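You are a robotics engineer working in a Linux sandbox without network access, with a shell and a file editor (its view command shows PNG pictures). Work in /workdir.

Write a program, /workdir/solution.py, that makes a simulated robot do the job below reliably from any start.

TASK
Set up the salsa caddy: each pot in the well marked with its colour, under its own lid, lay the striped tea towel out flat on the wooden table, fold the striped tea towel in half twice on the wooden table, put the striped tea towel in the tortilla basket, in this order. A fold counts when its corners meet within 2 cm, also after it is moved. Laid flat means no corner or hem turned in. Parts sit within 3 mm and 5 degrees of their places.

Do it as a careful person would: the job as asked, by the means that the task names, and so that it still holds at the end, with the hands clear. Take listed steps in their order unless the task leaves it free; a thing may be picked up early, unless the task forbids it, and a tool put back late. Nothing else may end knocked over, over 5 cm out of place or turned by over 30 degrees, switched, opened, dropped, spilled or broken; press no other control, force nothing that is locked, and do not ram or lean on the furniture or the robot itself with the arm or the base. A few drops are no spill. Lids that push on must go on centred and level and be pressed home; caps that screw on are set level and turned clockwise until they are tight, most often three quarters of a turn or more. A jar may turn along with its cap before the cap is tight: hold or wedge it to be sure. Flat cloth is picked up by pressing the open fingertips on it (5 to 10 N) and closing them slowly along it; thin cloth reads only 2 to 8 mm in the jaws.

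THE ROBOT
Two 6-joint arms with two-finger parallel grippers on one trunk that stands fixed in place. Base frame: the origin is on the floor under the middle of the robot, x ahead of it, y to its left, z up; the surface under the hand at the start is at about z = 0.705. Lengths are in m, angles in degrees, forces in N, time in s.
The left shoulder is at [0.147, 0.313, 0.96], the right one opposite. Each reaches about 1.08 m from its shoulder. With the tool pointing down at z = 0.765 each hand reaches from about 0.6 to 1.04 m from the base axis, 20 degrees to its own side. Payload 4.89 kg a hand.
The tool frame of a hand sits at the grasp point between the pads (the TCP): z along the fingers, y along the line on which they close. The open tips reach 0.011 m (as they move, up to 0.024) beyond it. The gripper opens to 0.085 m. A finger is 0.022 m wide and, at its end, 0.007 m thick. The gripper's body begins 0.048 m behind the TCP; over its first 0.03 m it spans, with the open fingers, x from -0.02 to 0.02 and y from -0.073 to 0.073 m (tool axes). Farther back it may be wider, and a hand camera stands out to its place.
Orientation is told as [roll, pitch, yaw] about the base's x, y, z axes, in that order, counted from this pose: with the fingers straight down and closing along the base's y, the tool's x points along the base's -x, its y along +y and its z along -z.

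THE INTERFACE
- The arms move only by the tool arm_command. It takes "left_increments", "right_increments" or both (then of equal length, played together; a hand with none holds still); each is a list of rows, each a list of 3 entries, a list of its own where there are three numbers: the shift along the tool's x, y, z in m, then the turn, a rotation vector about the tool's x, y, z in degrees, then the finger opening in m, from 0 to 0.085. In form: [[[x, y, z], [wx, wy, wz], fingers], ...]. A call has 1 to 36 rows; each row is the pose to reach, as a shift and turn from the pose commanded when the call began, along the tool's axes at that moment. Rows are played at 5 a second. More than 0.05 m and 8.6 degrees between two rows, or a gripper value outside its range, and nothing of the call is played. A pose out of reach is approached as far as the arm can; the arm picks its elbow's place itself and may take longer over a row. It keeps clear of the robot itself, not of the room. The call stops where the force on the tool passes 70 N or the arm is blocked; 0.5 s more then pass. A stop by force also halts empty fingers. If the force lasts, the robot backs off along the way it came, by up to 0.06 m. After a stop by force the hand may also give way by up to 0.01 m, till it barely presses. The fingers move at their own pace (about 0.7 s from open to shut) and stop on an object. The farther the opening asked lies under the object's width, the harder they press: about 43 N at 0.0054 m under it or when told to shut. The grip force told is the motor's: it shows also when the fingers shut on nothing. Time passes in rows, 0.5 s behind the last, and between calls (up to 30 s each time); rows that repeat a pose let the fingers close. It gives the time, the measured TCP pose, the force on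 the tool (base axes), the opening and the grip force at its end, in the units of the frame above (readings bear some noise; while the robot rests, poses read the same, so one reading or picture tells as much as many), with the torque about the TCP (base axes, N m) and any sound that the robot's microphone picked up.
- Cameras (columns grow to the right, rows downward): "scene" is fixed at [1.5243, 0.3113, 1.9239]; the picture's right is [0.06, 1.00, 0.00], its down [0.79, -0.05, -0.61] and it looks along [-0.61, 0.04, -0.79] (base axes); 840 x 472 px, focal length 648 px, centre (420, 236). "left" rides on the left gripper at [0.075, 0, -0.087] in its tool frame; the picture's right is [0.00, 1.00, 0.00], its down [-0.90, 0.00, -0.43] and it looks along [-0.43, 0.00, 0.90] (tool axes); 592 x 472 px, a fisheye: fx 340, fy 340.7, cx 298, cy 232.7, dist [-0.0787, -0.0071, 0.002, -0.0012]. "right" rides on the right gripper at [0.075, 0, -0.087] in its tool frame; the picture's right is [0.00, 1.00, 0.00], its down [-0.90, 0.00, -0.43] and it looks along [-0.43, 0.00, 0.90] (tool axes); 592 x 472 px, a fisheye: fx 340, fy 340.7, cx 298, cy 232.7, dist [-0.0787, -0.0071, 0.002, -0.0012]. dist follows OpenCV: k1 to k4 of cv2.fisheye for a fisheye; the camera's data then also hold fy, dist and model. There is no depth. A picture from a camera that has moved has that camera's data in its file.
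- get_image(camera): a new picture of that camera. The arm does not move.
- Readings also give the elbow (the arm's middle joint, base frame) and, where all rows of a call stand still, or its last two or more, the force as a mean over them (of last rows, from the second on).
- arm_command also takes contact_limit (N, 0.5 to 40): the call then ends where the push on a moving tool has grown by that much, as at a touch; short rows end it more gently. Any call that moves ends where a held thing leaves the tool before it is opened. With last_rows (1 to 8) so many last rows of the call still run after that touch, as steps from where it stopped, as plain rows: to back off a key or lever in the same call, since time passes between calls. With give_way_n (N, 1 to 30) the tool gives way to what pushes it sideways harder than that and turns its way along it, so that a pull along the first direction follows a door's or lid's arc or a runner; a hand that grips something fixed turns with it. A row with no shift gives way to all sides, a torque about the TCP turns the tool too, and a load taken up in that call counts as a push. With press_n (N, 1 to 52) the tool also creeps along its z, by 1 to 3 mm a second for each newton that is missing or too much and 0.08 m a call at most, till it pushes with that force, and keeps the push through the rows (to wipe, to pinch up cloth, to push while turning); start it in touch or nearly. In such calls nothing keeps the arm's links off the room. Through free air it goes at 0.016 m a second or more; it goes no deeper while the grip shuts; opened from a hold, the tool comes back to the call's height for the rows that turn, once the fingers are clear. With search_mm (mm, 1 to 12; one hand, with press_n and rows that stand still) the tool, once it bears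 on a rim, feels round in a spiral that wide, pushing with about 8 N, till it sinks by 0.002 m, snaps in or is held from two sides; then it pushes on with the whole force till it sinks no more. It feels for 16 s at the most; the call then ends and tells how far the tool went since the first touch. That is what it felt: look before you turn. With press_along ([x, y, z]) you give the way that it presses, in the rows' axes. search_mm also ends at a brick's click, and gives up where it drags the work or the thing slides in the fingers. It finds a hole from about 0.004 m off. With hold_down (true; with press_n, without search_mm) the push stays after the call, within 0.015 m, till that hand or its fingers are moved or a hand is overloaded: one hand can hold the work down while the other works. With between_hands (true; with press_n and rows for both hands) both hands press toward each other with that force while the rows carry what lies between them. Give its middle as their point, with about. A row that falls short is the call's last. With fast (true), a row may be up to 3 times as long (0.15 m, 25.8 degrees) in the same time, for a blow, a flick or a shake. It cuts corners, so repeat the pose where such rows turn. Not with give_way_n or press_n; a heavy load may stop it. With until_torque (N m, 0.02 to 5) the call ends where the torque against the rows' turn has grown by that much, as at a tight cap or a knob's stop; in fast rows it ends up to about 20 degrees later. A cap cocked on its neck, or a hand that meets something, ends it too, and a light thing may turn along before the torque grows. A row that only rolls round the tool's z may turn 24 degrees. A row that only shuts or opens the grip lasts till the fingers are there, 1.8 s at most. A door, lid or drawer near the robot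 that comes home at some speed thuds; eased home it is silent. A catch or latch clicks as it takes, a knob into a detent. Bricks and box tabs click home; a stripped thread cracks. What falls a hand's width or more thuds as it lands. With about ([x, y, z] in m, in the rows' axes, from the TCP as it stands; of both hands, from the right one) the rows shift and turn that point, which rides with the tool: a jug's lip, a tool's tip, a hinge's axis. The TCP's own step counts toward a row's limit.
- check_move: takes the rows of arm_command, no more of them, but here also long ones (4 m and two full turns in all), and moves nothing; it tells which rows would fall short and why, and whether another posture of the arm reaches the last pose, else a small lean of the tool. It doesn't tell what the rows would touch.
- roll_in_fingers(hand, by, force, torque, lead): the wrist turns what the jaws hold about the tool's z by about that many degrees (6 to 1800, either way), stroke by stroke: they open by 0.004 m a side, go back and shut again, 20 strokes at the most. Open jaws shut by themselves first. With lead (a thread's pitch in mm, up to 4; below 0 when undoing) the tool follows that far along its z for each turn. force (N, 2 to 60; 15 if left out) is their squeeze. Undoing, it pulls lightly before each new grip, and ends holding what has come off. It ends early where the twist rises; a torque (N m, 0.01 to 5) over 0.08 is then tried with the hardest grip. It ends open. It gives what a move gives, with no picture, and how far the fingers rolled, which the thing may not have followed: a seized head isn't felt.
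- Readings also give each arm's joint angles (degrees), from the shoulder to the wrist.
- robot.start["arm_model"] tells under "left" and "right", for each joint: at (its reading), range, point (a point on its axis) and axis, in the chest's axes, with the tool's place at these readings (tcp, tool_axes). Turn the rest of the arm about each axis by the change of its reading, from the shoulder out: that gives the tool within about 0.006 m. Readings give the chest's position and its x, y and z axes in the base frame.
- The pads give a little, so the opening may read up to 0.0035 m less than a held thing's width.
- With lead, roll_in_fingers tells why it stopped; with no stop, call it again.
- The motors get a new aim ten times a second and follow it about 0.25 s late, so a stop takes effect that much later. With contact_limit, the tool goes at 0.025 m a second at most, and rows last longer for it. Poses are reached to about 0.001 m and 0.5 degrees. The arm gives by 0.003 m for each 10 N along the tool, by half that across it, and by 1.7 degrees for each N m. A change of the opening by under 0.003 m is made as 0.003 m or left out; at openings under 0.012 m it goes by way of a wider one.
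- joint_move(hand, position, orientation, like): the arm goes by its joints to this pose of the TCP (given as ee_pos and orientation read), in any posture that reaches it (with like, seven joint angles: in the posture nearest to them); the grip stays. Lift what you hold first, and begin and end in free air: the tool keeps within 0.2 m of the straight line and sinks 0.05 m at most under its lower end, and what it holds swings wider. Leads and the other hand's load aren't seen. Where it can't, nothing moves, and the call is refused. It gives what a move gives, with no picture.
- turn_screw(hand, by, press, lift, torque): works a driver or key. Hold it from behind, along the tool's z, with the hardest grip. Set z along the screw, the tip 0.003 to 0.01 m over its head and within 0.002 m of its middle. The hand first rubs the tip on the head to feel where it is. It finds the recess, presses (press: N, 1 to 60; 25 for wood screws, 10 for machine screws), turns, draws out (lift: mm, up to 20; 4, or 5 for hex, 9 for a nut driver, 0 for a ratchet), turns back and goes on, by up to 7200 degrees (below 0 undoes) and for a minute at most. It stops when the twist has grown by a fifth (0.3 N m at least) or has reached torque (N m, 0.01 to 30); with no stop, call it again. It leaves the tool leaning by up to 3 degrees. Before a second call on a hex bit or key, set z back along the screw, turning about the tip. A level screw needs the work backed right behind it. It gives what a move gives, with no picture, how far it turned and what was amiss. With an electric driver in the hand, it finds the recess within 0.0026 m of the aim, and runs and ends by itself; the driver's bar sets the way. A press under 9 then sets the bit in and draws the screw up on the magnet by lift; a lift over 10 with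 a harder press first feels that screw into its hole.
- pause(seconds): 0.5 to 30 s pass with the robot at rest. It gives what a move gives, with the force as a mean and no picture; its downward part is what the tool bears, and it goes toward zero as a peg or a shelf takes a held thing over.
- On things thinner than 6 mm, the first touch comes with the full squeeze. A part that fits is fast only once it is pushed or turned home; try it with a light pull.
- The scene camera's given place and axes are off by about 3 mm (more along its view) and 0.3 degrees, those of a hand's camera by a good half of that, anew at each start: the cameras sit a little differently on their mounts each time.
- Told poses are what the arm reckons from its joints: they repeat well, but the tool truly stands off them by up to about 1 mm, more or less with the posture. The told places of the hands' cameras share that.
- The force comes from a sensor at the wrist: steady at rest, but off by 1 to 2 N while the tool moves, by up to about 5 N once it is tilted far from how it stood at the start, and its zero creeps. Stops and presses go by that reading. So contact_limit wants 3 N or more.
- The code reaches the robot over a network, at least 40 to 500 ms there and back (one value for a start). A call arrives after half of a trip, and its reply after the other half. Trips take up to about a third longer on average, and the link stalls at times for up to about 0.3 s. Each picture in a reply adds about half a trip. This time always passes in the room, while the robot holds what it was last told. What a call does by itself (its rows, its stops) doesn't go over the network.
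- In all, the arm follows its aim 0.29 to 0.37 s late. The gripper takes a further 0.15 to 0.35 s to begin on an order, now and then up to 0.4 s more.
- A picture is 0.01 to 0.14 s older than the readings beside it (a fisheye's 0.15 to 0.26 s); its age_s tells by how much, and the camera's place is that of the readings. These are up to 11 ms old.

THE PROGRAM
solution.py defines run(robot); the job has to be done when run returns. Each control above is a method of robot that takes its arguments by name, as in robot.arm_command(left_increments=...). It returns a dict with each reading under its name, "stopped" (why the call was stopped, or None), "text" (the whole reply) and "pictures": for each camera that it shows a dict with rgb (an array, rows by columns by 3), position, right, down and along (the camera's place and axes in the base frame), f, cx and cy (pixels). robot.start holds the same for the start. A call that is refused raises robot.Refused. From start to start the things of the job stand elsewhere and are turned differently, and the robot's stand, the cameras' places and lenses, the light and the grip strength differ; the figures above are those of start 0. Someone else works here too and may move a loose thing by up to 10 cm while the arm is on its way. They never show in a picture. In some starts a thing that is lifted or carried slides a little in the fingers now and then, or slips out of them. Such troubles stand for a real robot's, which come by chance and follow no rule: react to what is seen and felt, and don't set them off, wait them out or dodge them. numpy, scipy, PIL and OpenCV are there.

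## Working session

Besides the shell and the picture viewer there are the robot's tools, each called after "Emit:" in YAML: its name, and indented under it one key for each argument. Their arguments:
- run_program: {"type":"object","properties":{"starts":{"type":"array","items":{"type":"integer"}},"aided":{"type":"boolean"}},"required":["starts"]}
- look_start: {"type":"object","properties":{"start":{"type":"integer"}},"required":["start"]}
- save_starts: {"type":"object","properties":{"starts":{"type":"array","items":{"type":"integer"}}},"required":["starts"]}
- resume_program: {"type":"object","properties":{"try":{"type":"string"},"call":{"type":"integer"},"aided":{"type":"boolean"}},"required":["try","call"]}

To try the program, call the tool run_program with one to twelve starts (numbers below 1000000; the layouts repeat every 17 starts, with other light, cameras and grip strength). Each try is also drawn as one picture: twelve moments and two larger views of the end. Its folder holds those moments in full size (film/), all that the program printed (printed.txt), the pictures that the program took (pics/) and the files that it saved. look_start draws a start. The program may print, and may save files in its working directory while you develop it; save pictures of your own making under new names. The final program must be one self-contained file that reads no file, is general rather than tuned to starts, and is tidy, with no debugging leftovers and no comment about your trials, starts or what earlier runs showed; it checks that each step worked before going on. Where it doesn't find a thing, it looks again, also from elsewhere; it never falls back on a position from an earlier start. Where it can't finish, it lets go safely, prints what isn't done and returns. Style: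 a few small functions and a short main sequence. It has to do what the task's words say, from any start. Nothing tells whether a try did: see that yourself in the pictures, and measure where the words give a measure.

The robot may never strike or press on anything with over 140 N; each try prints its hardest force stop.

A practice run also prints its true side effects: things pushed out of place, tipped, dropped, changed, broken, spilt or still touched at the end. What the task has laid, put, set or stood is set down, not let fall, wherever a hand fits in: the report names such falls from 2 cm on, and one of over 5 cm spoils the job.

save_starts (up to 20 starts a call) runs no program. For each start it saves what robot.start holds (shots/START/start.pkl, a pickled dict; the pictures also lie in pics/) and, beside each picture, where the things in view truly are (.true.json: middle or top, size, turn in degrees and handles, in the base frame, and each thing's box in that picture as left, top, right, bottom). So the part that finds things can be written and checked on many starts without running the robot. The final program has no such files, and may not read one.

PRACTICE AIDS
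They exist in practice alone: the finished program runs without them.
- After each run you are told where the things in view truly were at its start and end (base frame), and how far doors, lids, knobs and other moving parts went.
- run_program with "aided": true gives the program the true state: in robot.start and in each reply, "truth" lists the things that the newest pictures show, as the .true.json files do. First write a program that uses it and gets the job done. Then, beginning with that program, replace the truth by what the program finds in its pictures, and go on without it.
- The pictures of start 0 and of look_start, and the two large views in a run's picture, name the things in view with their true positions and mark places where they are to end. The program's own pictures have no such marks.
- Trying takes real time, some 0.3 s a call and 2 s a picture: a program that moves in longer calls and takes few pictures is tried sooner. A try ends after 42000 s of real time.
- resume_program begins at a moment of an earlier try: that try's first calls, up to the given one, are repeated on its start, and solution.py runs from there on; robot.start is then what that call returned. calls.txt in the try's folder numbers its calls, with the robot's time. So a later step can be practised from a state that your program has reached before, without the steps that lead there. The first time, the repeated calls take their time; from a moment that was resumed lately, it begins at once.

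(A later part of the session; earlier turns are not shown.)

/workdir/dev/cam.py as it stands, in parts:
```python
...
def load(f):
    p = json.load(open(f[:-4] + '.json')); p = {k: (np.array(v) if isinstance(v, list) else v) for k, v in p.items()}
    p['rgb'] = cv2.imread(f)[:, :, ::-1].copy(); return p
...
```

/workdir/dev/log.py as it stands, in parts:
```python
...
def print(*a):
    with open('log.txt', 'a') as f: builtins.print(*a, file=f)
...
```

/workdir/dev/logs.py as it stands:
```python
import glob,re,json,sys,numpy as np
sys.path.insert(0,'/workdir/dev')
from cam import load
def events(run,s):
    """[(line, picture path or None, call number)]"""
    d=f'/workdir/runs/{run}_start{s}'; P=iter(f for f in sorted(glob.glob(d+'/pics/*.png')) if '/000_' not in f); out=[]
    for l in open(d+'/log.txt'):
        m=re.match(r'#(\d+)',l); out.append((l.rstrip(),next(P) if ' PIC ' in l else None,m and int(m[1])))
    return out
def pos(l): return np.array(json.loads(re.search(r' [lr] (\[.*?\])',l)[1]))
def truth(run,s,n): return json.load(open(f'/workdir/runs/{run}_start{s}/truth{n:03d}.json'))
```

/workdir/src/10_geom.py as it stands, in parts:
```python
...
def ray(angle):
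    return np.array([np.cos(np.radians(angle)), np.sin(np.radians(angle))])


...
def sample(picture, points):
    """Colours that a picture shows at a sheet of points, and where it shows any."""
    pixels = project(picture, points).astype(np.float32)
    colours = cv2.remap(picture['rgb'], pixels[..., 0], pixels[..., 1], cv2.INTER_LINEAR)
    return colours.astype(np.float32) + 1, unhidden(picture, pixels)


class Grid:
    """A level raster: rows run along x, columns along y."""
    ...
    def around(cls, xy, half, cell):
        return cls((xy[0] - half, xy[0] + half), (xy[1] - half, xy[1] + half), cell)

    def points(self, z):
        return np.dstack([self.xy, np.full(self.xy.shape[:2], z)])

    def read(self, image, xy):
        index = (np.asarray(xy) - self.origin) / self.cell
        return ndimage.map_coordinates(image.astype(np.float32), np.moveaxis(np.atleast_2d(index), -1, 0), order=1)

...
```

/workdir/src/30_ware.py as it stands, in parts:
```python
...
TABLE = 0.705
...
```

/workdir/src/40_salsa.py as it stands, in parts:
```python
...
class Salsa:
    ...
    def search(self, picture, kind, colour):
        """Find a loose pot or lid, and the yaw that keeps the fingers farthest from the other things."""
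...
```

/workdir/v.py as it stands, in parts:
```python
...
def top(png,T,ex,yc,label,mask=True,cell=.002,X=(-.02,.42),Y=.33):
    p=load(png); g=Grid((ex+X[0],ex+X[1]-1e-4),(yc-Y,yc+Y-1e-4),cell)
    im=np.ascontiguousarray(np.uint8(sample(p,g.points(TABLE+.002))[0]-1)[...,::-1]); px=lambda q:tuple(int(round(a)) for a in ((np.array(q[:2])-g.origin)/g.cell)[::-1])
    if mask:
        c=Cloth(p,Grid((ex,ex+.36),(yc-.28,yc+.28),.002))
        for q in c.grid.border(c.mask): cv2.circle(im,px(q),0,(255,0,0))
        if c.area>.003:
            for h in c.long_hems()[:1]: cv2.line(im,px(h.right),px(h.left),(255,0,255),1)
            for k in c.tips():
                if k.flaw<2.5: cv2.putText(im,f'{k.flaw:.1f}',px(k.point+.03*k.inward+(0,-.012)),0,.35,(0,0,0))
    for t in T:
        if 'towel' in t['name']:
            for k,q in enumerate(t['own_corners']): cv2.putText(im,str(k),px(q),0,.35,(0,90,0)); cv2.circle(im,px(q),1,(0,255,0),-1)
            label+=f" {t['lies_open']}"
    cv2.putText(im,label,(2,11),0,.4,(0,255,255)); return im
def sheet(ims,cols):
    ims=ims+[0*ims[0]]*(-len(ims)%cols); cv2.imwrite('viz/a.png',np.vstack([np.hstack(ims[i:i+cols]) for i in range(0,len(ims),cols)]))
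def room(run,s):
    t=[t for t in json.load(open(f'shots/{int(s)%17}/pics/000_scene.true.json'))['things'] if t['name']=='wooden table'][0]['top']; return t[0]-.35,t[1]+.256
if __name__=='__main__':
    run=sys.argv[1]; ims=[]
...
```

View /workdir/viz/a.png

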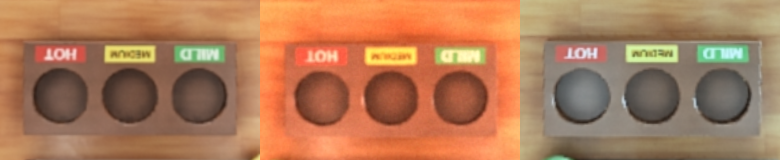

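```bash
cd /workdir && for s in 34 39; do sed -n '/^FOLD2/,$p' runs/013_start$s/log.txt | grep -v "^#.* r \[" | sed 's/o=\[[^]]*\] //; s/stopped in.*/STOP/' | cut -c1-125 | head -22; done
```

```text
FOLD2 [9, 17, 8, 14, 17, 14] box [0.16, 0.228] fill 0.97
#130 t=291/2950 l [0.8059,0.3379,1.0486] F=[0.3,0.1,0.2] w=0.0853 g=0.0  
#131 PIC left
#132 t=294/2960 l [0.5087,0.3465,0.751] F=[-0.1,-0.1,0.8] w=0.0404 g=0.1  
#133 t=297/2971 l [0.5087,0.3469,0.7304] F=[0.3,-0.7,1.8] w=0.0404 g=0.1 {'contact_limit': 4} STOP
   TOWEL [[0.592,0.146,0.712],[0.591,0.151,0.706],[0.577,0.142,0.706],[0.589,0.138,0.712]] open 0.25 top 0.726
#134 t=298/2982 l [0.5087,0.3472,0.7302] F=[-1.4,0.2,6.1] w=0.0408 g=0.0 {'press_n': 8} 
   TOWEL [[0.592,0.146,0.712],[0.591,0.151,0.706],[0.577,0.142,0.706],[0.589,0.138,0.712]] open 0.26 top 0.726
#135 t=300/3007 l [0.5092,0.3469,0.7306] F=[-0.9,0.1,7.1] w=0.0136 g=5.7 {'press_n': 8} 
   TOWEL [[0.593,0.159,0.713],[0.591,0.157,0.706],[0.577,0.147,0.706],[0.589,0.147,0.716]] open 0.25 top 0.73
#136 t=302/3034 l [0.5091,0.3469,0.7319] F=[0.3,-0.2,1.3] w=0.0108 g=27.5  
   TOWEL [[0.592,0.159,0.713],[0.591,0.157,0.706],[0.577,0.147,0.706],[0.589,0.147,0.717]] open 0.25 top 0.731
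#137 t=303/3057 l [0.509,0.3467,0.7613] F=[-0.2,0.2,0.2] w=0.0108 g=27.1  
   TOWEL [[0.594,0.164,0.712],[0.591,0.157,0.706],[0.577,0.147,0.706],[0.589,0.148,0.719]] open 0.25 top 0.753
#138 t=306/3118 l [0.5086,0.3471,0.9836] F=[-0.1,0.0,-0.1] w=0.0108 g=27.0  
   TOWEL [[0.541,0.318,0.768],[0.573,0.352,0.75],[0.42,0.363,0.706],[0.476,0.299,0.706]] open 0.12 top 0.975
#139 t=311/3176 l [0.8798,0.1776,0.9838] F=[0.4,0.1,0.4] w=0.0108 g=27.3  
   TOWEL [[0.9,0.174,0.766],[0.93,0.192,0.749],[0.735,0.248,0.706],[0.85,0.145,0.706]] open 0.16 top 0.974
#140 t=315/3258 l [0.8802,0.4241,0.7444] F=[0.2,-0.8,0.8] w=0.0108 g=27.0  
   TOWEL [[0.896,0.229,0.714],[0.916,0.219,0.71],[0.747,0.259,0.712],[0.872,0.189,0.709]] open 0.27 top 0.756
#141 t=317/3296 l [0.8802,0.424,0.7445] F=[0.2,-0.7,0.6] w=0.02 g=0.2  
   TOWEL [[0.896,0.229,0.714],[0.916,0.219,0.71],[0.748,0.259,0.712],[0.872,0.189,0.709]] open 0.27 top 0.756
FOLD2 [11, 14, 6, 7, 8, 15] box [0.135, 0.226] fill 0.97
#91 t=189/1765 l [0.758,0.1849,1.0509] F=[-0.3,-0.3,-0.1] w=0.0851 g=0.0  
#92 PIC left
#93 t=192/1776 l [0.466,0.201,0.7523] F=[0.3,-0.1,0.0] w=0.0403 g=0.2  
#94 t=195/1794 l [0.4663,0.2015,0.7306] F=[0.8,0.6,0.4] w=0.0403 g=0.8 {'contact_limit': 4} STOP
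   TOWEL [[0.533,-0.012,0.708],[0.527,-0.014,0.708],[0.537,-0.005,0.706],[0.534,-0.001,0.711]] open 0.26 top 0.729
#95 t=196/1810 l [0.4664,0.2014,0.7303] F=[-0.9,1.9,8.6] w=0.0406 g=1.3 {'press_n': 8} 
#96 t=197/1849 l [0.467,0.2006,0.7309] F=[0.1,1.9,7.7] w=0.0131 g=4.1 {'press_n': 8} 
   TOWEL [[0.532,-0.012,0.709],[0.527,-0.014,0.708],[0.537,-0.005,0.706],[0.534,0.004,0.711]] open 0.26 top 0.732
#97 t=199/1865 l [0.4668,0.2005,0.7316] F=[-0.1,0.1,1.5] w=0.0029 g=3.5  
   TOWEL [[0.53,-0.012,0.709],[0.527,-0.013,0.708],[0.537,-0.004,0.706],[0.534,0.011,0.713]] open 0.26 top 0.738
#98 t=201/1884 l [0.4662,0.2006,0.7611] F=[0.2,-0.4,-0.5] w=0.0019 g=33.8  
   TOWEL [[0.53,-0.012,0.709],[0.527,-0.013,0.708],[0.536,-0.004,0.706],[0.534,0.015,0.713]] open 0.25 top 0.75
#99 t=204/1911 l [0.4668,0.2001,0.9837] F=[1.3,0.1,-1.2] w=0.0019 g=34.0  
   TOWEL [[0.433,0.171,0.706],[0.421,0.18,0.706],[0.519,0.192,0.735],[0.5,0.146,0.771]] open 0.11 top 0.972
#100 t=208/1979 l [0.836,0.0311,0.9805] F=[0.0,0.7,-0.2] w=0.0019 g=34.1  
   TOWEL [[0.694,0.047,0.707],[0.684,0.06,0.711],[0.915,0.052,0.74],[0.848,0.008,0.761]] open 0.12 top 0.969
#101 t=213/2049 l [0.8383,0.2779,0.7448] F=[0.4,0.2,-0.1] w=0.0019 g=33.8  
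   TOWEL [[0.72,0.017,0.746],[0.682,0.062,0.727],[0.915,0.085,0.71],[0.876,0.089,0.712]] open 0.3 top 0.77
#102 t=214/2066 l [0.8383,0.2779,0.745] F=[0.7,0.4,-0.1] w=0.0198 g=0.0  
   TOWEL [[0.721,0.017,0.746],[0.682,0.062,0.727],[0.915,0.085,0.71],[0.876,0.088,0.712]] open 0.3 top 0.77
#103 t=215/2083 l [0.8387,0.2931,0.7452] F=[0.2,-0.4,-0.5] w=0.0198 g=0.0  
```

```bash
cd /workdir && cat > seq.py <<'E'
import sys,re
run=sys.argv[1]
for s in sys.argv[2:]:
    out=[]; op=None; n=0
    for l in open(f'runs/{run}_start{s}/log.txt'):
        m=re.match(r'#(\d+)',l); n=int(m[1]) if m else n
        if 'TOWEL' in l: op=l.split('open ')[1].split()[0]
        if l.startswith('LOOK'): out.append(f"| #{n} {op} u{float(l.split()[2][:-1]):.1f}")
        elif 'SPAN' in l: out.append(('O' if 'first' in l else 'H')+l.split()[1][1:4]+('' if 'first' in l else '+' if float(l.split()[2])>0 else '-'))
        elif l.startswith(('LOST','FLAT','FOLD','STOW')): out.append(l.split()[0])
    print(s,' '.join(out))
E
python3 seq.py 013 34 35 36 37 38 39 40 41 43 49
```

```text
34 | #19 0.23 u19.3 O.30 | #44 0.48 u12.6 O.44 | #69 0.56 u11.1 H.34+ | #83 0.9 u3.3 H.35- | #97 0.98 u0.8 FLAT FOLD1 FOLD2 STOWED
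35 | #19 0.18 u20.6 LOST | #58 0.28 u164.1 O.37 | #83 0.41 u15.5 H.37- | #97 0.71 u11.9 LOST | #109 0.4 u15.7 LOST | #121 0.29 u17.9 LOST | #142 0.21 u19.7
36 | #19 0.18 u20.0 O.34 | #44 0.51 u11.4 O.31 | #69 0.27 u20.5 O.37 | #94 0.52 u11.6 LOST | #106 0.41 u14.7 O.37 | #131 0.54 u11.2
37 | #19 0.22 u19.8 O.39 | #44 0.51 u14.7 LOST | #55 0.53 u14.7 O.33 | #80 0.43 u15.8 O.38 | #105 0.53 u11.6 H.36+ | #119 0.92 u4.3 H.34- | #133 0.97 u1.8 FLAT
38 | #19 0.22 u19.7 LOST | #30 0.24 u19.2 O.39 | #55 0.49 u14.9 O.41 | #80 0.56 u11.1 O.44 | #105 0.59 u13.3 H.36+ | #119 0.97 u2.5 H.34- | #133 0.98 u0.8 FLAT
39 | #19 0.22 u19.7 O.38 | #44 0.65 u9.6 H.36+ | #58 0.97 u0.7 FLAT FOLD1 FOLD2 STOWED
40 | #19 0.2 u20.1 LOST | #40 0.18 u20.6 O.30 | #65 0.37 u15.9 O.32 | #98 0.46 u16.9 O.44 | #123 0.54 u31.1 H.36+ | #137 0.95 u3.2 H.34-
41 | #19 0.21 u19.9 O.40 | #44 0.44 u16.8 H.32+ | #58 0.96 u2.0 H.33- | #72 0.97 u1.5 H.34+ | #86 0.98 u1.9 H.34+ | #100 0.98 u2.0 LOST | #112 0.98 u1.8 LOST | #117 0.98 u1.8 LOST | #122 0.98 u1.8 H.34- | #136 0.99 u1.6 FLAT FOLD1 FOLD2
43 | #19 0.24 u18.9 LOST | #40 0.29 u17.4 O.38 | #65 0.59 u10.3 O.27 | #90 0.57 u12.7 O.44 | #115 0.57 u27.5 H.36+ | #129 0.98 u1.1 FLAT FOLD1
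49 | #19 0.21 u29.6 O.29 | #44 0.5 u12.4 O.38 | #69 0.6 u11.3 LOST | #81 0.61 u10.4 O.38 | #106 0.49 u13.1 H.34+ | #120 0.99 u2.1 H.34- | #134 0.98 u1.9 FLAT FOLD1
```

```bash
cd /workdir && python3 - <<'E'
s=open('v.py').read()
s=s[:s.index("if __name__")]+'''def marked(run,s,lo,hi,**k):
    E=events(run,s); ex,yc=room(run,s); out=[]
    for i,(l,p,n) in enumerate(E):
        if p and lo<=n<=hi and load(p)['position'][0]<ex+.3:
            im=top(p,truth(run,s,n),ex,yc,f'{s}#{n}',**k); X=k.get('X',(-.02,.42)); Y=k.get('Y',.33); c=k.get('cell',.002)
            for l2,p2,n2 in E[i+1:]:
                if p2: break
                if "'contact_limit': 4" in l2:
                    q=pos(l2)[:2]; yaw=json.loads(re.search(r'o=(\\[.*?\\])',l2)[1])[2]
                    cv2.line(im,*[tuple(int(a) for a in ((q+d*.0235*ray(yaw+90)-(ex+X[0],yc-Y))/c)[::-1]) for d in (1,-1)],(0,0,0),2)
                if l2.startswith('LOST'): cv2.putText(im,'LOST',(2,24),0,.4,(0,0,255))
            out.append(im)
    return out
if __name__=='__main__':
    run=sys.argv[1]; ims=[]
    for a in sys.argv[2:]:
        s,lo,hi=(list(map(int,a.split(':')))+[12,999][len(a.split(':'))-1:])[:3]
        ims+=marked(run,s,lo,hi,X=(-.02,.38),Y=.28)
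    sheet(ims,7)
'''
open('v.py','w').write(s)
E
python3 v.py 013 36:18:131 38:18:106 43:18:116
```

```text
(no output)
```

View /workdir/viz/a.png

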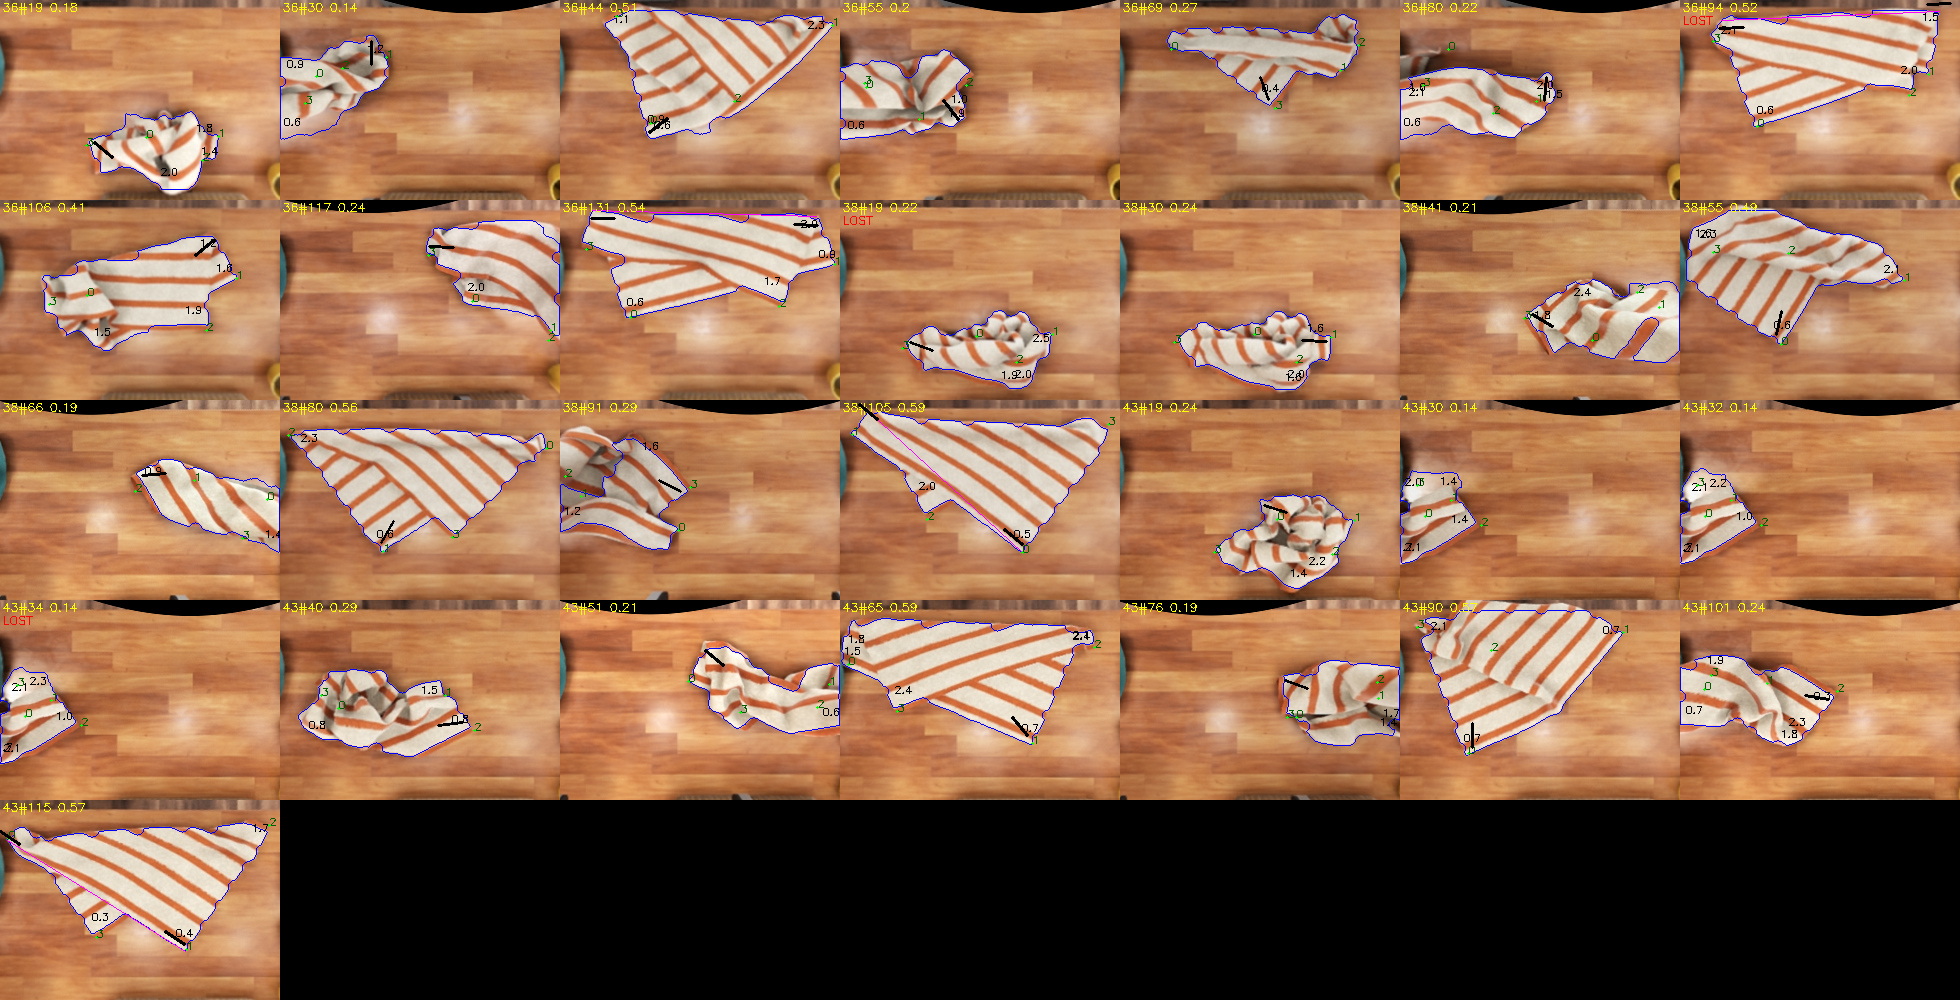

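```bash
cd /workdir
python3 - <<'E'
import re
for s in (35,36,37,38,40,41,43,49):
    L=[l.rstrip() for l in open(f'runs/013_start{s}/log.txt') if 'TOWEL' not in l]
    for i,l in enumerate(L):
        if l.startswith('LOST'):
            j=max(k for k in range(i) if 'PIC' in L[k]); out=[]
            for m in L[j:i]:
                g=re.match(r'#(\d+) \S+ ([lr]) (\[.*?\]) o=\S+ F=(\S+) w=(\S+) g=(\S+) *(.*)',m)
                if g: out.append(g)
            print(s,L[j].split()[0],' ; '.join(f"{g[1]}{g[2]} z{eval(g[3])[2]:.3f} F{eval(g[4])[2]:.0f} w{1000*float(g[5]):.1f}"+(' STOP '+g[7][-60:] if 'stopped' in g[7] and 'contact' not in g[7] else '') for g in out[-6:]))
E
python3 v.py 013 35:18:125 41:56:137 49:118:135
```

```text
35 #46 47r z0.851 F-0 w40.5 ; 48r z0.851 F-0 w40.5 ; 49r z0.850 F0 w40.5 ; 50r z0.850 F-0 w12.4 ; 51r z0.853 F-1 w0.0 ; 52r z0.883 F-1 w0.0
35 #97 101l z0.731 F6 w12.4 ; 101r z0.731 F8 w12.1 ; 102l z0.731 F2 w0.0 ; 102r z0.731 F2 w3.2 ; 103l z0.761 F-0 w0.0 ; 103r z0.760 F-0 w3.2
35 #109 113l z0.729 F6 w40.5 ; 114l z0.731 F8 w11.6 ; 115l z0.731 F2 w2.0 ; 116l z0.760 F-0 w1.5 ; 117l z1.137 F0 w0.0 STOP ng left the tool; the commanded pose is now the measured one ; 117r z1.081 F-0 w85.2 STOP ng left the tool; the commanded pose is now the measured one
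35 #136 
36 #94 98l z0.729 F6 w12.1 ; 98r z0.731 F8 w14.8 ; 99l z0.730 F-0 w0.0 ; 99r z0.732 F4 w4.4 ; 100l z0.760 F-0 w0.0 ; 100r z0.761 F-1 w4.4
37 #44 46l z0.751 F0 w40.3 ; 47l z0.729 F2 w40.8 ; 48l z0.729 F5 w40.8 ; 49l z0.731 F6 w12.5 ; 50l z0.731 F0 w0.0 ; 51l z0.760 F-0 w0.0
38 #19 21r z0.751 F0 w40.5 ; 22r z0.731 F2 w40.5 ; 23r z0.731 F4 w40.5 ; 24r z0.733 F7 w12.7 ; 25r z0.733 F3 w0.0 ; 26r z0.761 F-0 w0.0
40 #34 
41 #100 104l z0.754 F5 w25.6 ; 104r z0.738 F-0 w11.5 ; 105l z0.755 F1 w25.0 STOP ng left the tool; the commanded pose is now the measured one ; 105r z0.740 F-1 w0.0 STOP ng left the tool; the commanded pose is now the measured one ; 106l z0.770 F-1 w13.1 STOP ng left the tool; the commanded pose is now the measured one ; 106r z0.755 F-1 w0.0 STOP ng left the tool; the commanded pose is now the measured one
41 #112 113l z0.767 F0 w40.3 STOP s are from after the stop); the commanded pose is now the me ; 113r z0.767 F0 w40.3 STOP s are from after the stop); the commanded pose is now the me
41 #117 118l z0.767 F5 w40.3 STOP s are from after the stop); the commanded pose is now the me ; 118r z0.765 F-0 w40.0 STOP s are from after the stop); the commanded pose is now the me
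43 #34 
49 #69 73l z0.729 F5 w40.2 ; 74l z0.731 F5 w11.7 ; 75l z0.731 F1 w1.6 ; 76l z0.761 F-0 w1.6 ; 77l z1.260 F-0 w0.0 ; 77r z1.079 F0 w85.0
```

View /workdir/viz/a.png

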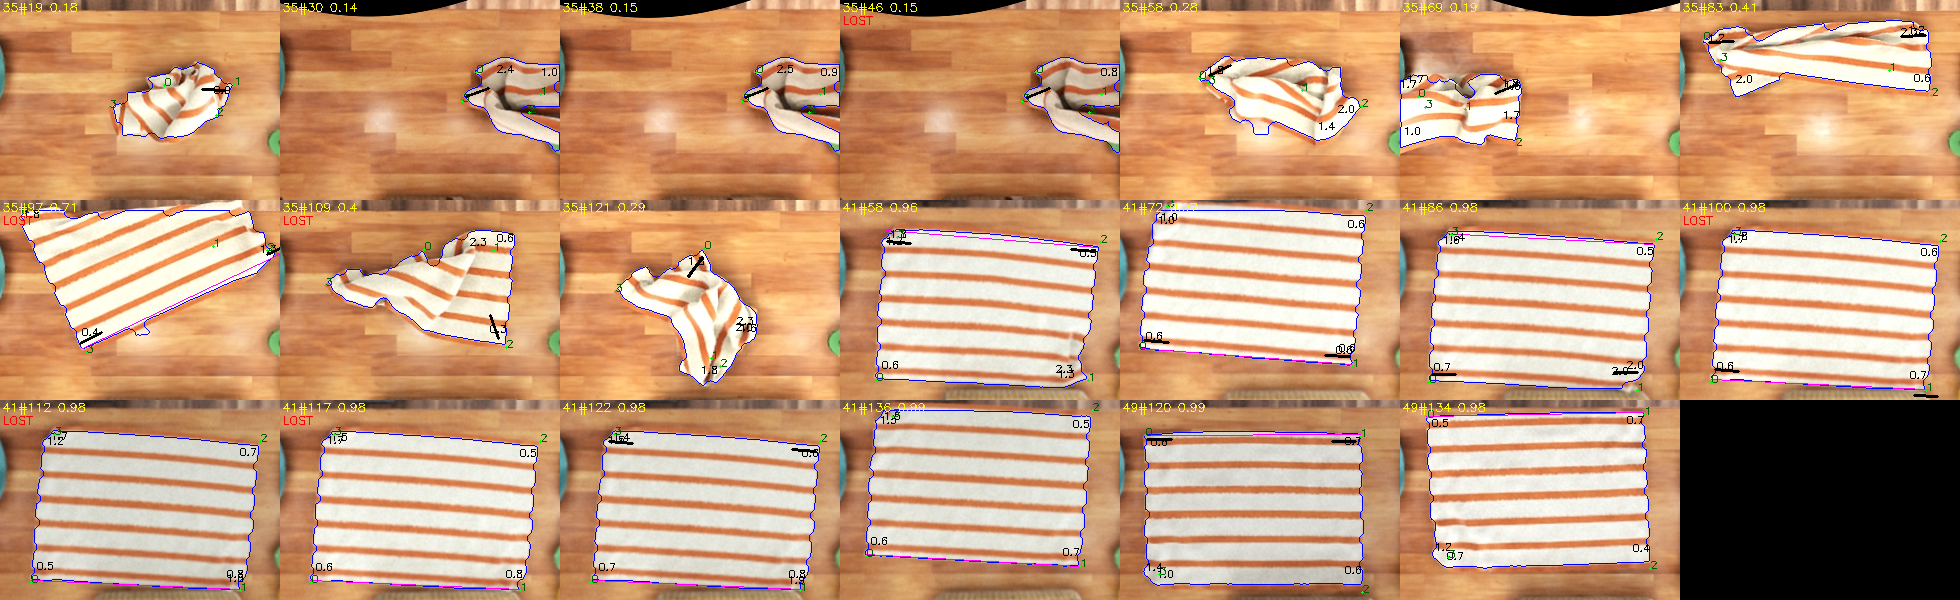

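```bash
cd /workdir && cat > t10.py <<'E'
from v import *
ims=[]
for run,s,ns in (('013',41,(58,86,136)),('013',49,(120,134)),('013',37,(119,133)),('009',11,(100,)),('013',34,(97,)),('013',39,(58,))):
    for l,p,n in events(run,s):
        if p and n in ns:
            T=[t for t in truth(run,s,n) if 'towel' in t['name']][0]; q=np.array(T['own_corners'][3])
            im=np.ascontiguousarray(np.uint8(sample(load(p),Grid.around(q[:2],.04,.0005).points(TABLE+.003))[0]-1)[:160,:160,::-1]); cv2.circle(im,(80,80),2,(0,255,0)); cv2.putText(im,f'{s}#{n} z{q[2]}',(2,11),0,.4,(255,0,0)); ims.append(im)
sheet(ims,10)
for run,S in (('009',(1,5,7,8,11,14)),('013',(34,37,38,39,40,41,43,49))):
  for s in S:
    c=None; out=[]
    for l,p,n in events(run,s):
        if 'TOWEL' in l: c=np.array(json.loads(l.split()[1]))
        if "'contact_limit': 4" in l and n<140:
            d=np.linalg.norm(c[:,:2]-pos(l)[:2],axis=1); out.append(f'{d.argmin()}' if d.min()<.05 else '-')
    print_(run,s,''.join(out),end=' | ')
E
python3 t10.py
```

```text
009 1 11011-3---0132 | 009 5 32313110---- | 009 7 31-331232310-33 | 009 8 311323---- | 009 11 31323-01323---- | 009 14 23-0--1010-3313 | 013 34 31021023----- | 013 37 312--312-10-- | 013 38 31302130-32-- | 013 39 1023----- | 013 40 -01103021023 | 013 41 13102310101023 | 013 43 02-1-0210-- | 013 49 -1132202310-- | 
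```

View /workdir/viz/a.png

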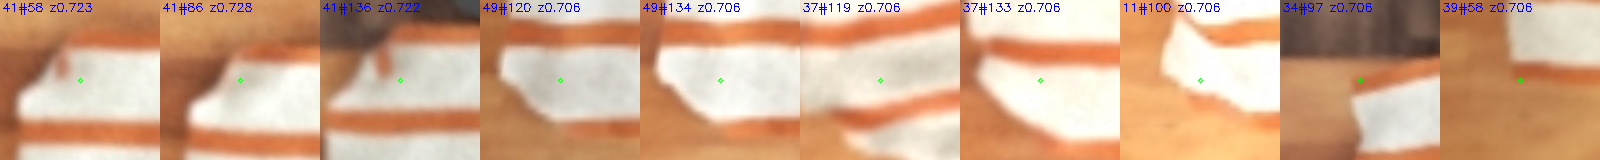

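```bash
cd /workdir; ls; wc -l src/*
```

```text
build.py
dev
m.py
mock.py
montage.py
pics
runs
seq.py
shots
solution.py
src
start0
t1.py
t10.py
t2.py
t3.py
t4.py
t5.py
t6.py
t7.py
t8.py
t9.py
tr.py
v.py
viz
  142 src/10_geom.py
  104 src/20_arms.py
  133 src/30_ware.py
  143 src/40_salsa.py
  155 src/50_see_towel.py
  259 src/60_towel.py
  936 total
```

```bash
cd /workdir; cat src/10_geom.py src/20_arms.py
```

```text
"""Set up the salsa caddy, then spread, fold and stow the striped tea towel."""
from collections import namedtuple
from itertools import permutations, product

import cv2
import numpy as np
from scipy import ndimage
from scipy.optimize import least_squares
from scipy.spatial.transform import Rotation

SIDE = {'left': 1, 'right': -1}
UP = np.array([0.0, 0.0, 1.0])


class GiveUp(Exception):
    """A step cannot be finished."""


# ---------------------------------------------------------------- geometry

def unit(v):
    return np.asarray(v, float) / (np.linalg.norm(v) + 1e-12)


def heading(v):
    return float(np.degrees(np.arctan2(v[1], v[0])))


def ray(angle):
    return np.array([np.cos(np.radians(angle)), np.sin(np.radians(angle))])


def wrap(angle, period=360.0, middle=0.0):
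    return (angle - middle + period / 2) % period - period / 2 + middle


def at(xy, z):
    return np.array([xy[0], xy[1], z], float)


def turn(rotation_vector):
    return Rotation.from_rotvec(rotation_vector, degrees=True).as_matrix()


def lean_between(a, b):
    """The shortest turn from one direction to another, as a rotation vector."""
    return unit(np.cross(a, b)) * np.degrees(np.arctan2(np.linalg.norm(np.cross(a, b)), np.dot(a, b)))


def tool(yaw=0.0, roll=0.0, pitch=0.0):
    """Tool axes for an orientation as the robot tells it."""
    return Rotation.from_euler('xyz', [roll, pitch, yaw], degrees=True).as_matrix() @ np.diag([-1.0, 1.0, -1.0])


def project(picture, points):
    """Pixels (column, row) of points of the base frame."""
    axes = np.array([picture['right'], picture['down'], picture['along']], float)
    local = (np.asarray(points, float) - picture['position']) @ axes.T
    across = np.hypot(local[..., 0], local[..., 1]) + 1e-9
    angle = np.minimum(np.arctan2(across, local[..., 2]), 1.35)
    if picture.get('model') == 'fisheye':
        radius = angle * np.polyval([*picture['dist'][::-1], 1.0], angle ** 2)
    else:
        radius = np.tan(angle)
    return np.stack([picture['cx'] + picture['f'] * radius * local[..., 0] / across,
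                     picture['cy'] + picture.get('fy', picture['f']) * radius * local[..., 1] / across], -1)


def onto_level(picture, points, z):
    """Where the lines of sight through some points meet the level z."""
    eye = np.array(picture['position'], float)
    return eye[:2] + (points[..., :2] - eye[:2]) * ((z - eye[2]) / (points[..., 2:] - eye[2]))


def unhidden(picture, pixels):
    """Which pixels show the room rather than the camera's rim or the open fingers."""
    u, v = pixels[..., 0], pixels[..., 1]
    rows, columns = picture['rgb'].shape[:2]
    inside = (u > 1) & (v > 1) & (u < columns - 2) & (v < rows - 2)
    if picture.get('model') != 'fisheye':
        return inside
    u, v = np.abs(u - picture['cx']), v - picture['cy']
    return inside & (np.hypot(u, v) < 292) & ((v < 34) | ((u < 88) & (v < 170)) | (v < 34 + 0.9 * (u - 160)) & (v < 95))


def sample(picture, points):
    """Colours that a picture shows at a sheet of points, and where it shows any."""
    pixels = project(picture, points).astype(np.float32)
    colours = cv2.remap(picture['rgb'], pixels[..., 0], pixels[..., 1], cv2.INTER_LINEAR)
    return colours.astype(np.float32) + 1, unhidden(picture, pixels)


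class Grid:
    """A level raster: rows run along x, columns along y."""

    def __init__(self, x, y, cell):
        self.cell, self.origin = cell, np.array([x[0], y[0]])
        self.xy = np.stack(np.meshgrid(np.arange(*x, cell), np.arange(*y, cell), indexing='ij'), -1)

    @classmethod
    def around(cls, xy, half, cell):
        return cls((xy[0] - half, xy[0] + half), (xy[1] - half, xy[1] + half), cell)

    def points(self, z):
        return np.dstack([self.xy, np.full(self.xy.shape[:2], z)])

    def read(self, image, xy):
        index = (np.asarray(xy) - self.origin) / self.cell
        return ndimage.map_coordinates(image.astype(np.float32), np.moveaxis(np.atleast_2d(index), -1, 0), order=1)

    def blur(self, image, sigma):
        return ndimage.gaussian_filter(image.astype(np.float32), sigma / self.cell)

    def depth(self, mask):
        """The distance to the mask's border, negative outside it."""
        inside, outside = (cv2.distanceTransform(np.pad(m, 1, constant_values=edge).astype(np.uint8), cv2.DIST_L2, 5)
                           for m, edge in ((mask, False), (~mask, True)))
        return (np.where(inside > 0, inside - 0.5, 0.5 - outside))[1:-1, 1:-1] * self.cell

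    def border(self, mask):
        """Points along the mask's outer borders."""
        contours, _ = cv2.findContours(mask.astype(np.uint8), cv2.RETR_EXTERNAL, cv2.CHAIN_APPROX_NONE)
        return self.origin + np.vstack([c[:, 0, ::-1] for c in contours] + [np.zeros((0, 2))]) * self.cell

    def morph(self, mask, operation, diameter):
        size = int(round(diameter / self.cell)) | 1
        kernel = cv2.getStructuringElement(cv2.MORPH_ELLIPSE, (size, size))
        padded = np.pad(mask.astype(np.uint8), size)
        return cv2.morphologyEx(padded, operation, kernel)[size:-size, size:-size] > 0


def parts(mask):
    labels, count = ndimage.label(mask)
    return [labels == k for k in range(1, count + 1)]


def biggest(mask, weight=None):
    """The connected part of a mask that has the most weight."""
    labels, count = ndimage.label(mask)
    if not count:
        return mask
    return labels == 1 + np.argmax(ndimage.sum(mask if weight is None else weight, labels, range(1, count + 1)))


# ---------------------------------------------------------------- the arms

OPEN = 0.085
To = namedtuple('To', 'position yaw opening lean', defaults=(None, None, None, None))
To.__doc__ = """A waypoint. What is None stays as it is; without a lean the hand leans just enough to reach."""


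def lean_to_reach(hand, position):
    """The least outward lean (a rotation vector) that brings a position within the arm's reach."""
    outward = position[:2] - (0.06, 0.42 * SIDE[hand])
    radius = np.sqrt(max(outward @ outward - 0.134 ** 2, 0))
    for angle in range(0, 61):
        cos, sin = ray(angle)
        if np.hypot(radius - 0.242 * sin - 0.1 * cos, position[2] + 0.242 * cos - 0.1 * sin - 0.96) < 0.8:
            break
    return angle * at(ray(heading(outward) - 90), 0)


class Arms:
    """Plays waypoints on one arm or both and keeps the latest readings."""

    def __init__(self, robot):
        self.robot, self.now, self.aim = robot, dict(robot.start), {}
        for hand in SIDE:
            self.aim[hand] = self.measured(hand, min(self.opening(hand), OPEN))

    def position(self, hand):
        return np.array(self.now[hand + '_ee_pos'], float)

    def force(self, hand):
        return np.array(self.now[hand + '_ft_force'], float)

    def moment(self, hand):
        return np.array(self.now[hand + '_moment'], float)

    def opening(self, hand):
        return self.now[hand + '_opening']

    def axes(self, hand):
        roll, pitch, yaw = self.now[hand + '_orientation']
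        return tool(yaw, roll, pitch)

    def measured(self, hand, opening):
        """The pose that the arm must be aiming at, from where it stands and how hard it pushes."""
        axes = self.axes(hand)
        lean = lean_between(-UP, axes[:, 2])
        push = max(0.0, -self.force(hand) @ axes[:, 2])
        position = self.position(hand) + axes[:, 2] * 0.0003 * push * (push > 2.5)
        return To(position, heading(turn(-lean) @ -axes[:, 0]), opening, lean)

    def rows(self, ways, step):
        """The same number of poses for each hand, so that the hands pass their waypoints together."""
        rows, last = {hand: [] for hand in ways}, {hand: self.aim[hand] for hand in ways}
        for index in range(max(map(len, ways.values()))):
            goals, count = {}, 1
            for hand, way in ways.items():
                goal, old = way[index] if index < len(way) else To(), last[hand]
                if goal.position is not None and goal.lean is None:
                    goal = goal._replace(lean=lean_to_reach(hand, np.asarray(goal.position)))
                goals[hand] = goal = To(*(o if g is None else np.asarray(g, float) for o, g in zip(old, goal)))
                angle = np.hypot(goal.yaw - old.yaw, np.linalg.norm(goal.lean - old.lean))
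                count = max(count, int(np.ceil(max(np.linalg.norm(goal.position - old.position) / step, angle / 8))))
            for hand, goal in goals.items():
                rows[hand] += [To(*(o + (g - o) * k / count for o, g in zip(last[hand], goal)))
                               for k in range(1, count + 1)]
            last = goals
        return rows

    def increments(self, hand, poses):
        start = self.aim[hand]
        back = (turn(start.lean) @ tool(start.yaw)).T
        return [[(back @ (pose.position - start.position)).tolist(),
                 Rotation.from_matrix(back @ turn(pose.lean) @ tool(pose.yaw)).as_rotvec(degrees=True).tolist(),
                 float(np.clip(pose.opening, 0, OPEN))] for pose in poses]

    def move(self, ways, step=0.045, **options):
        """Play {hand: waypoints}; tells why the move stopped early, if it did."""
        rows = self.rows(ways, step)
        for first in range(0, max(map(len, rows.values())), 36):
            part = {hand: poses[first:first + 36] for hand, poses in rows.items()}
            reply = self.robot.arm_command(**{hand + '_increments': self.increments(hand, poses)
                                              for hand, poses in part.items()}, **options)
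            self.now.update(reply)
            for hand, poses in part.items():
                found = self.measured(hand, poses[-1].opening)
                astray = np.linalg.norm(found.position - poses[-1].position) > 0.0025
                self.aim[hand] = found if astray or reply['stopped'] or 'press_n' in options else poses[-1]
            if reply['stopped']:
                return reply['stopped']
        return None

    def toward(self, hand, position):
        """The waypoint that shifts the hand without turning it."""
        return To(position, lean=self.aim[hand].lean)

    def above(self, hand, rise):
        return self.toward(hand, self.aim[hand].position + rise * UP)

    def picture(self, hand):
        reply = self.robot.get_image(camera=hand)
        self.now.update(reply)
        return reply['pictures'][hand]
```

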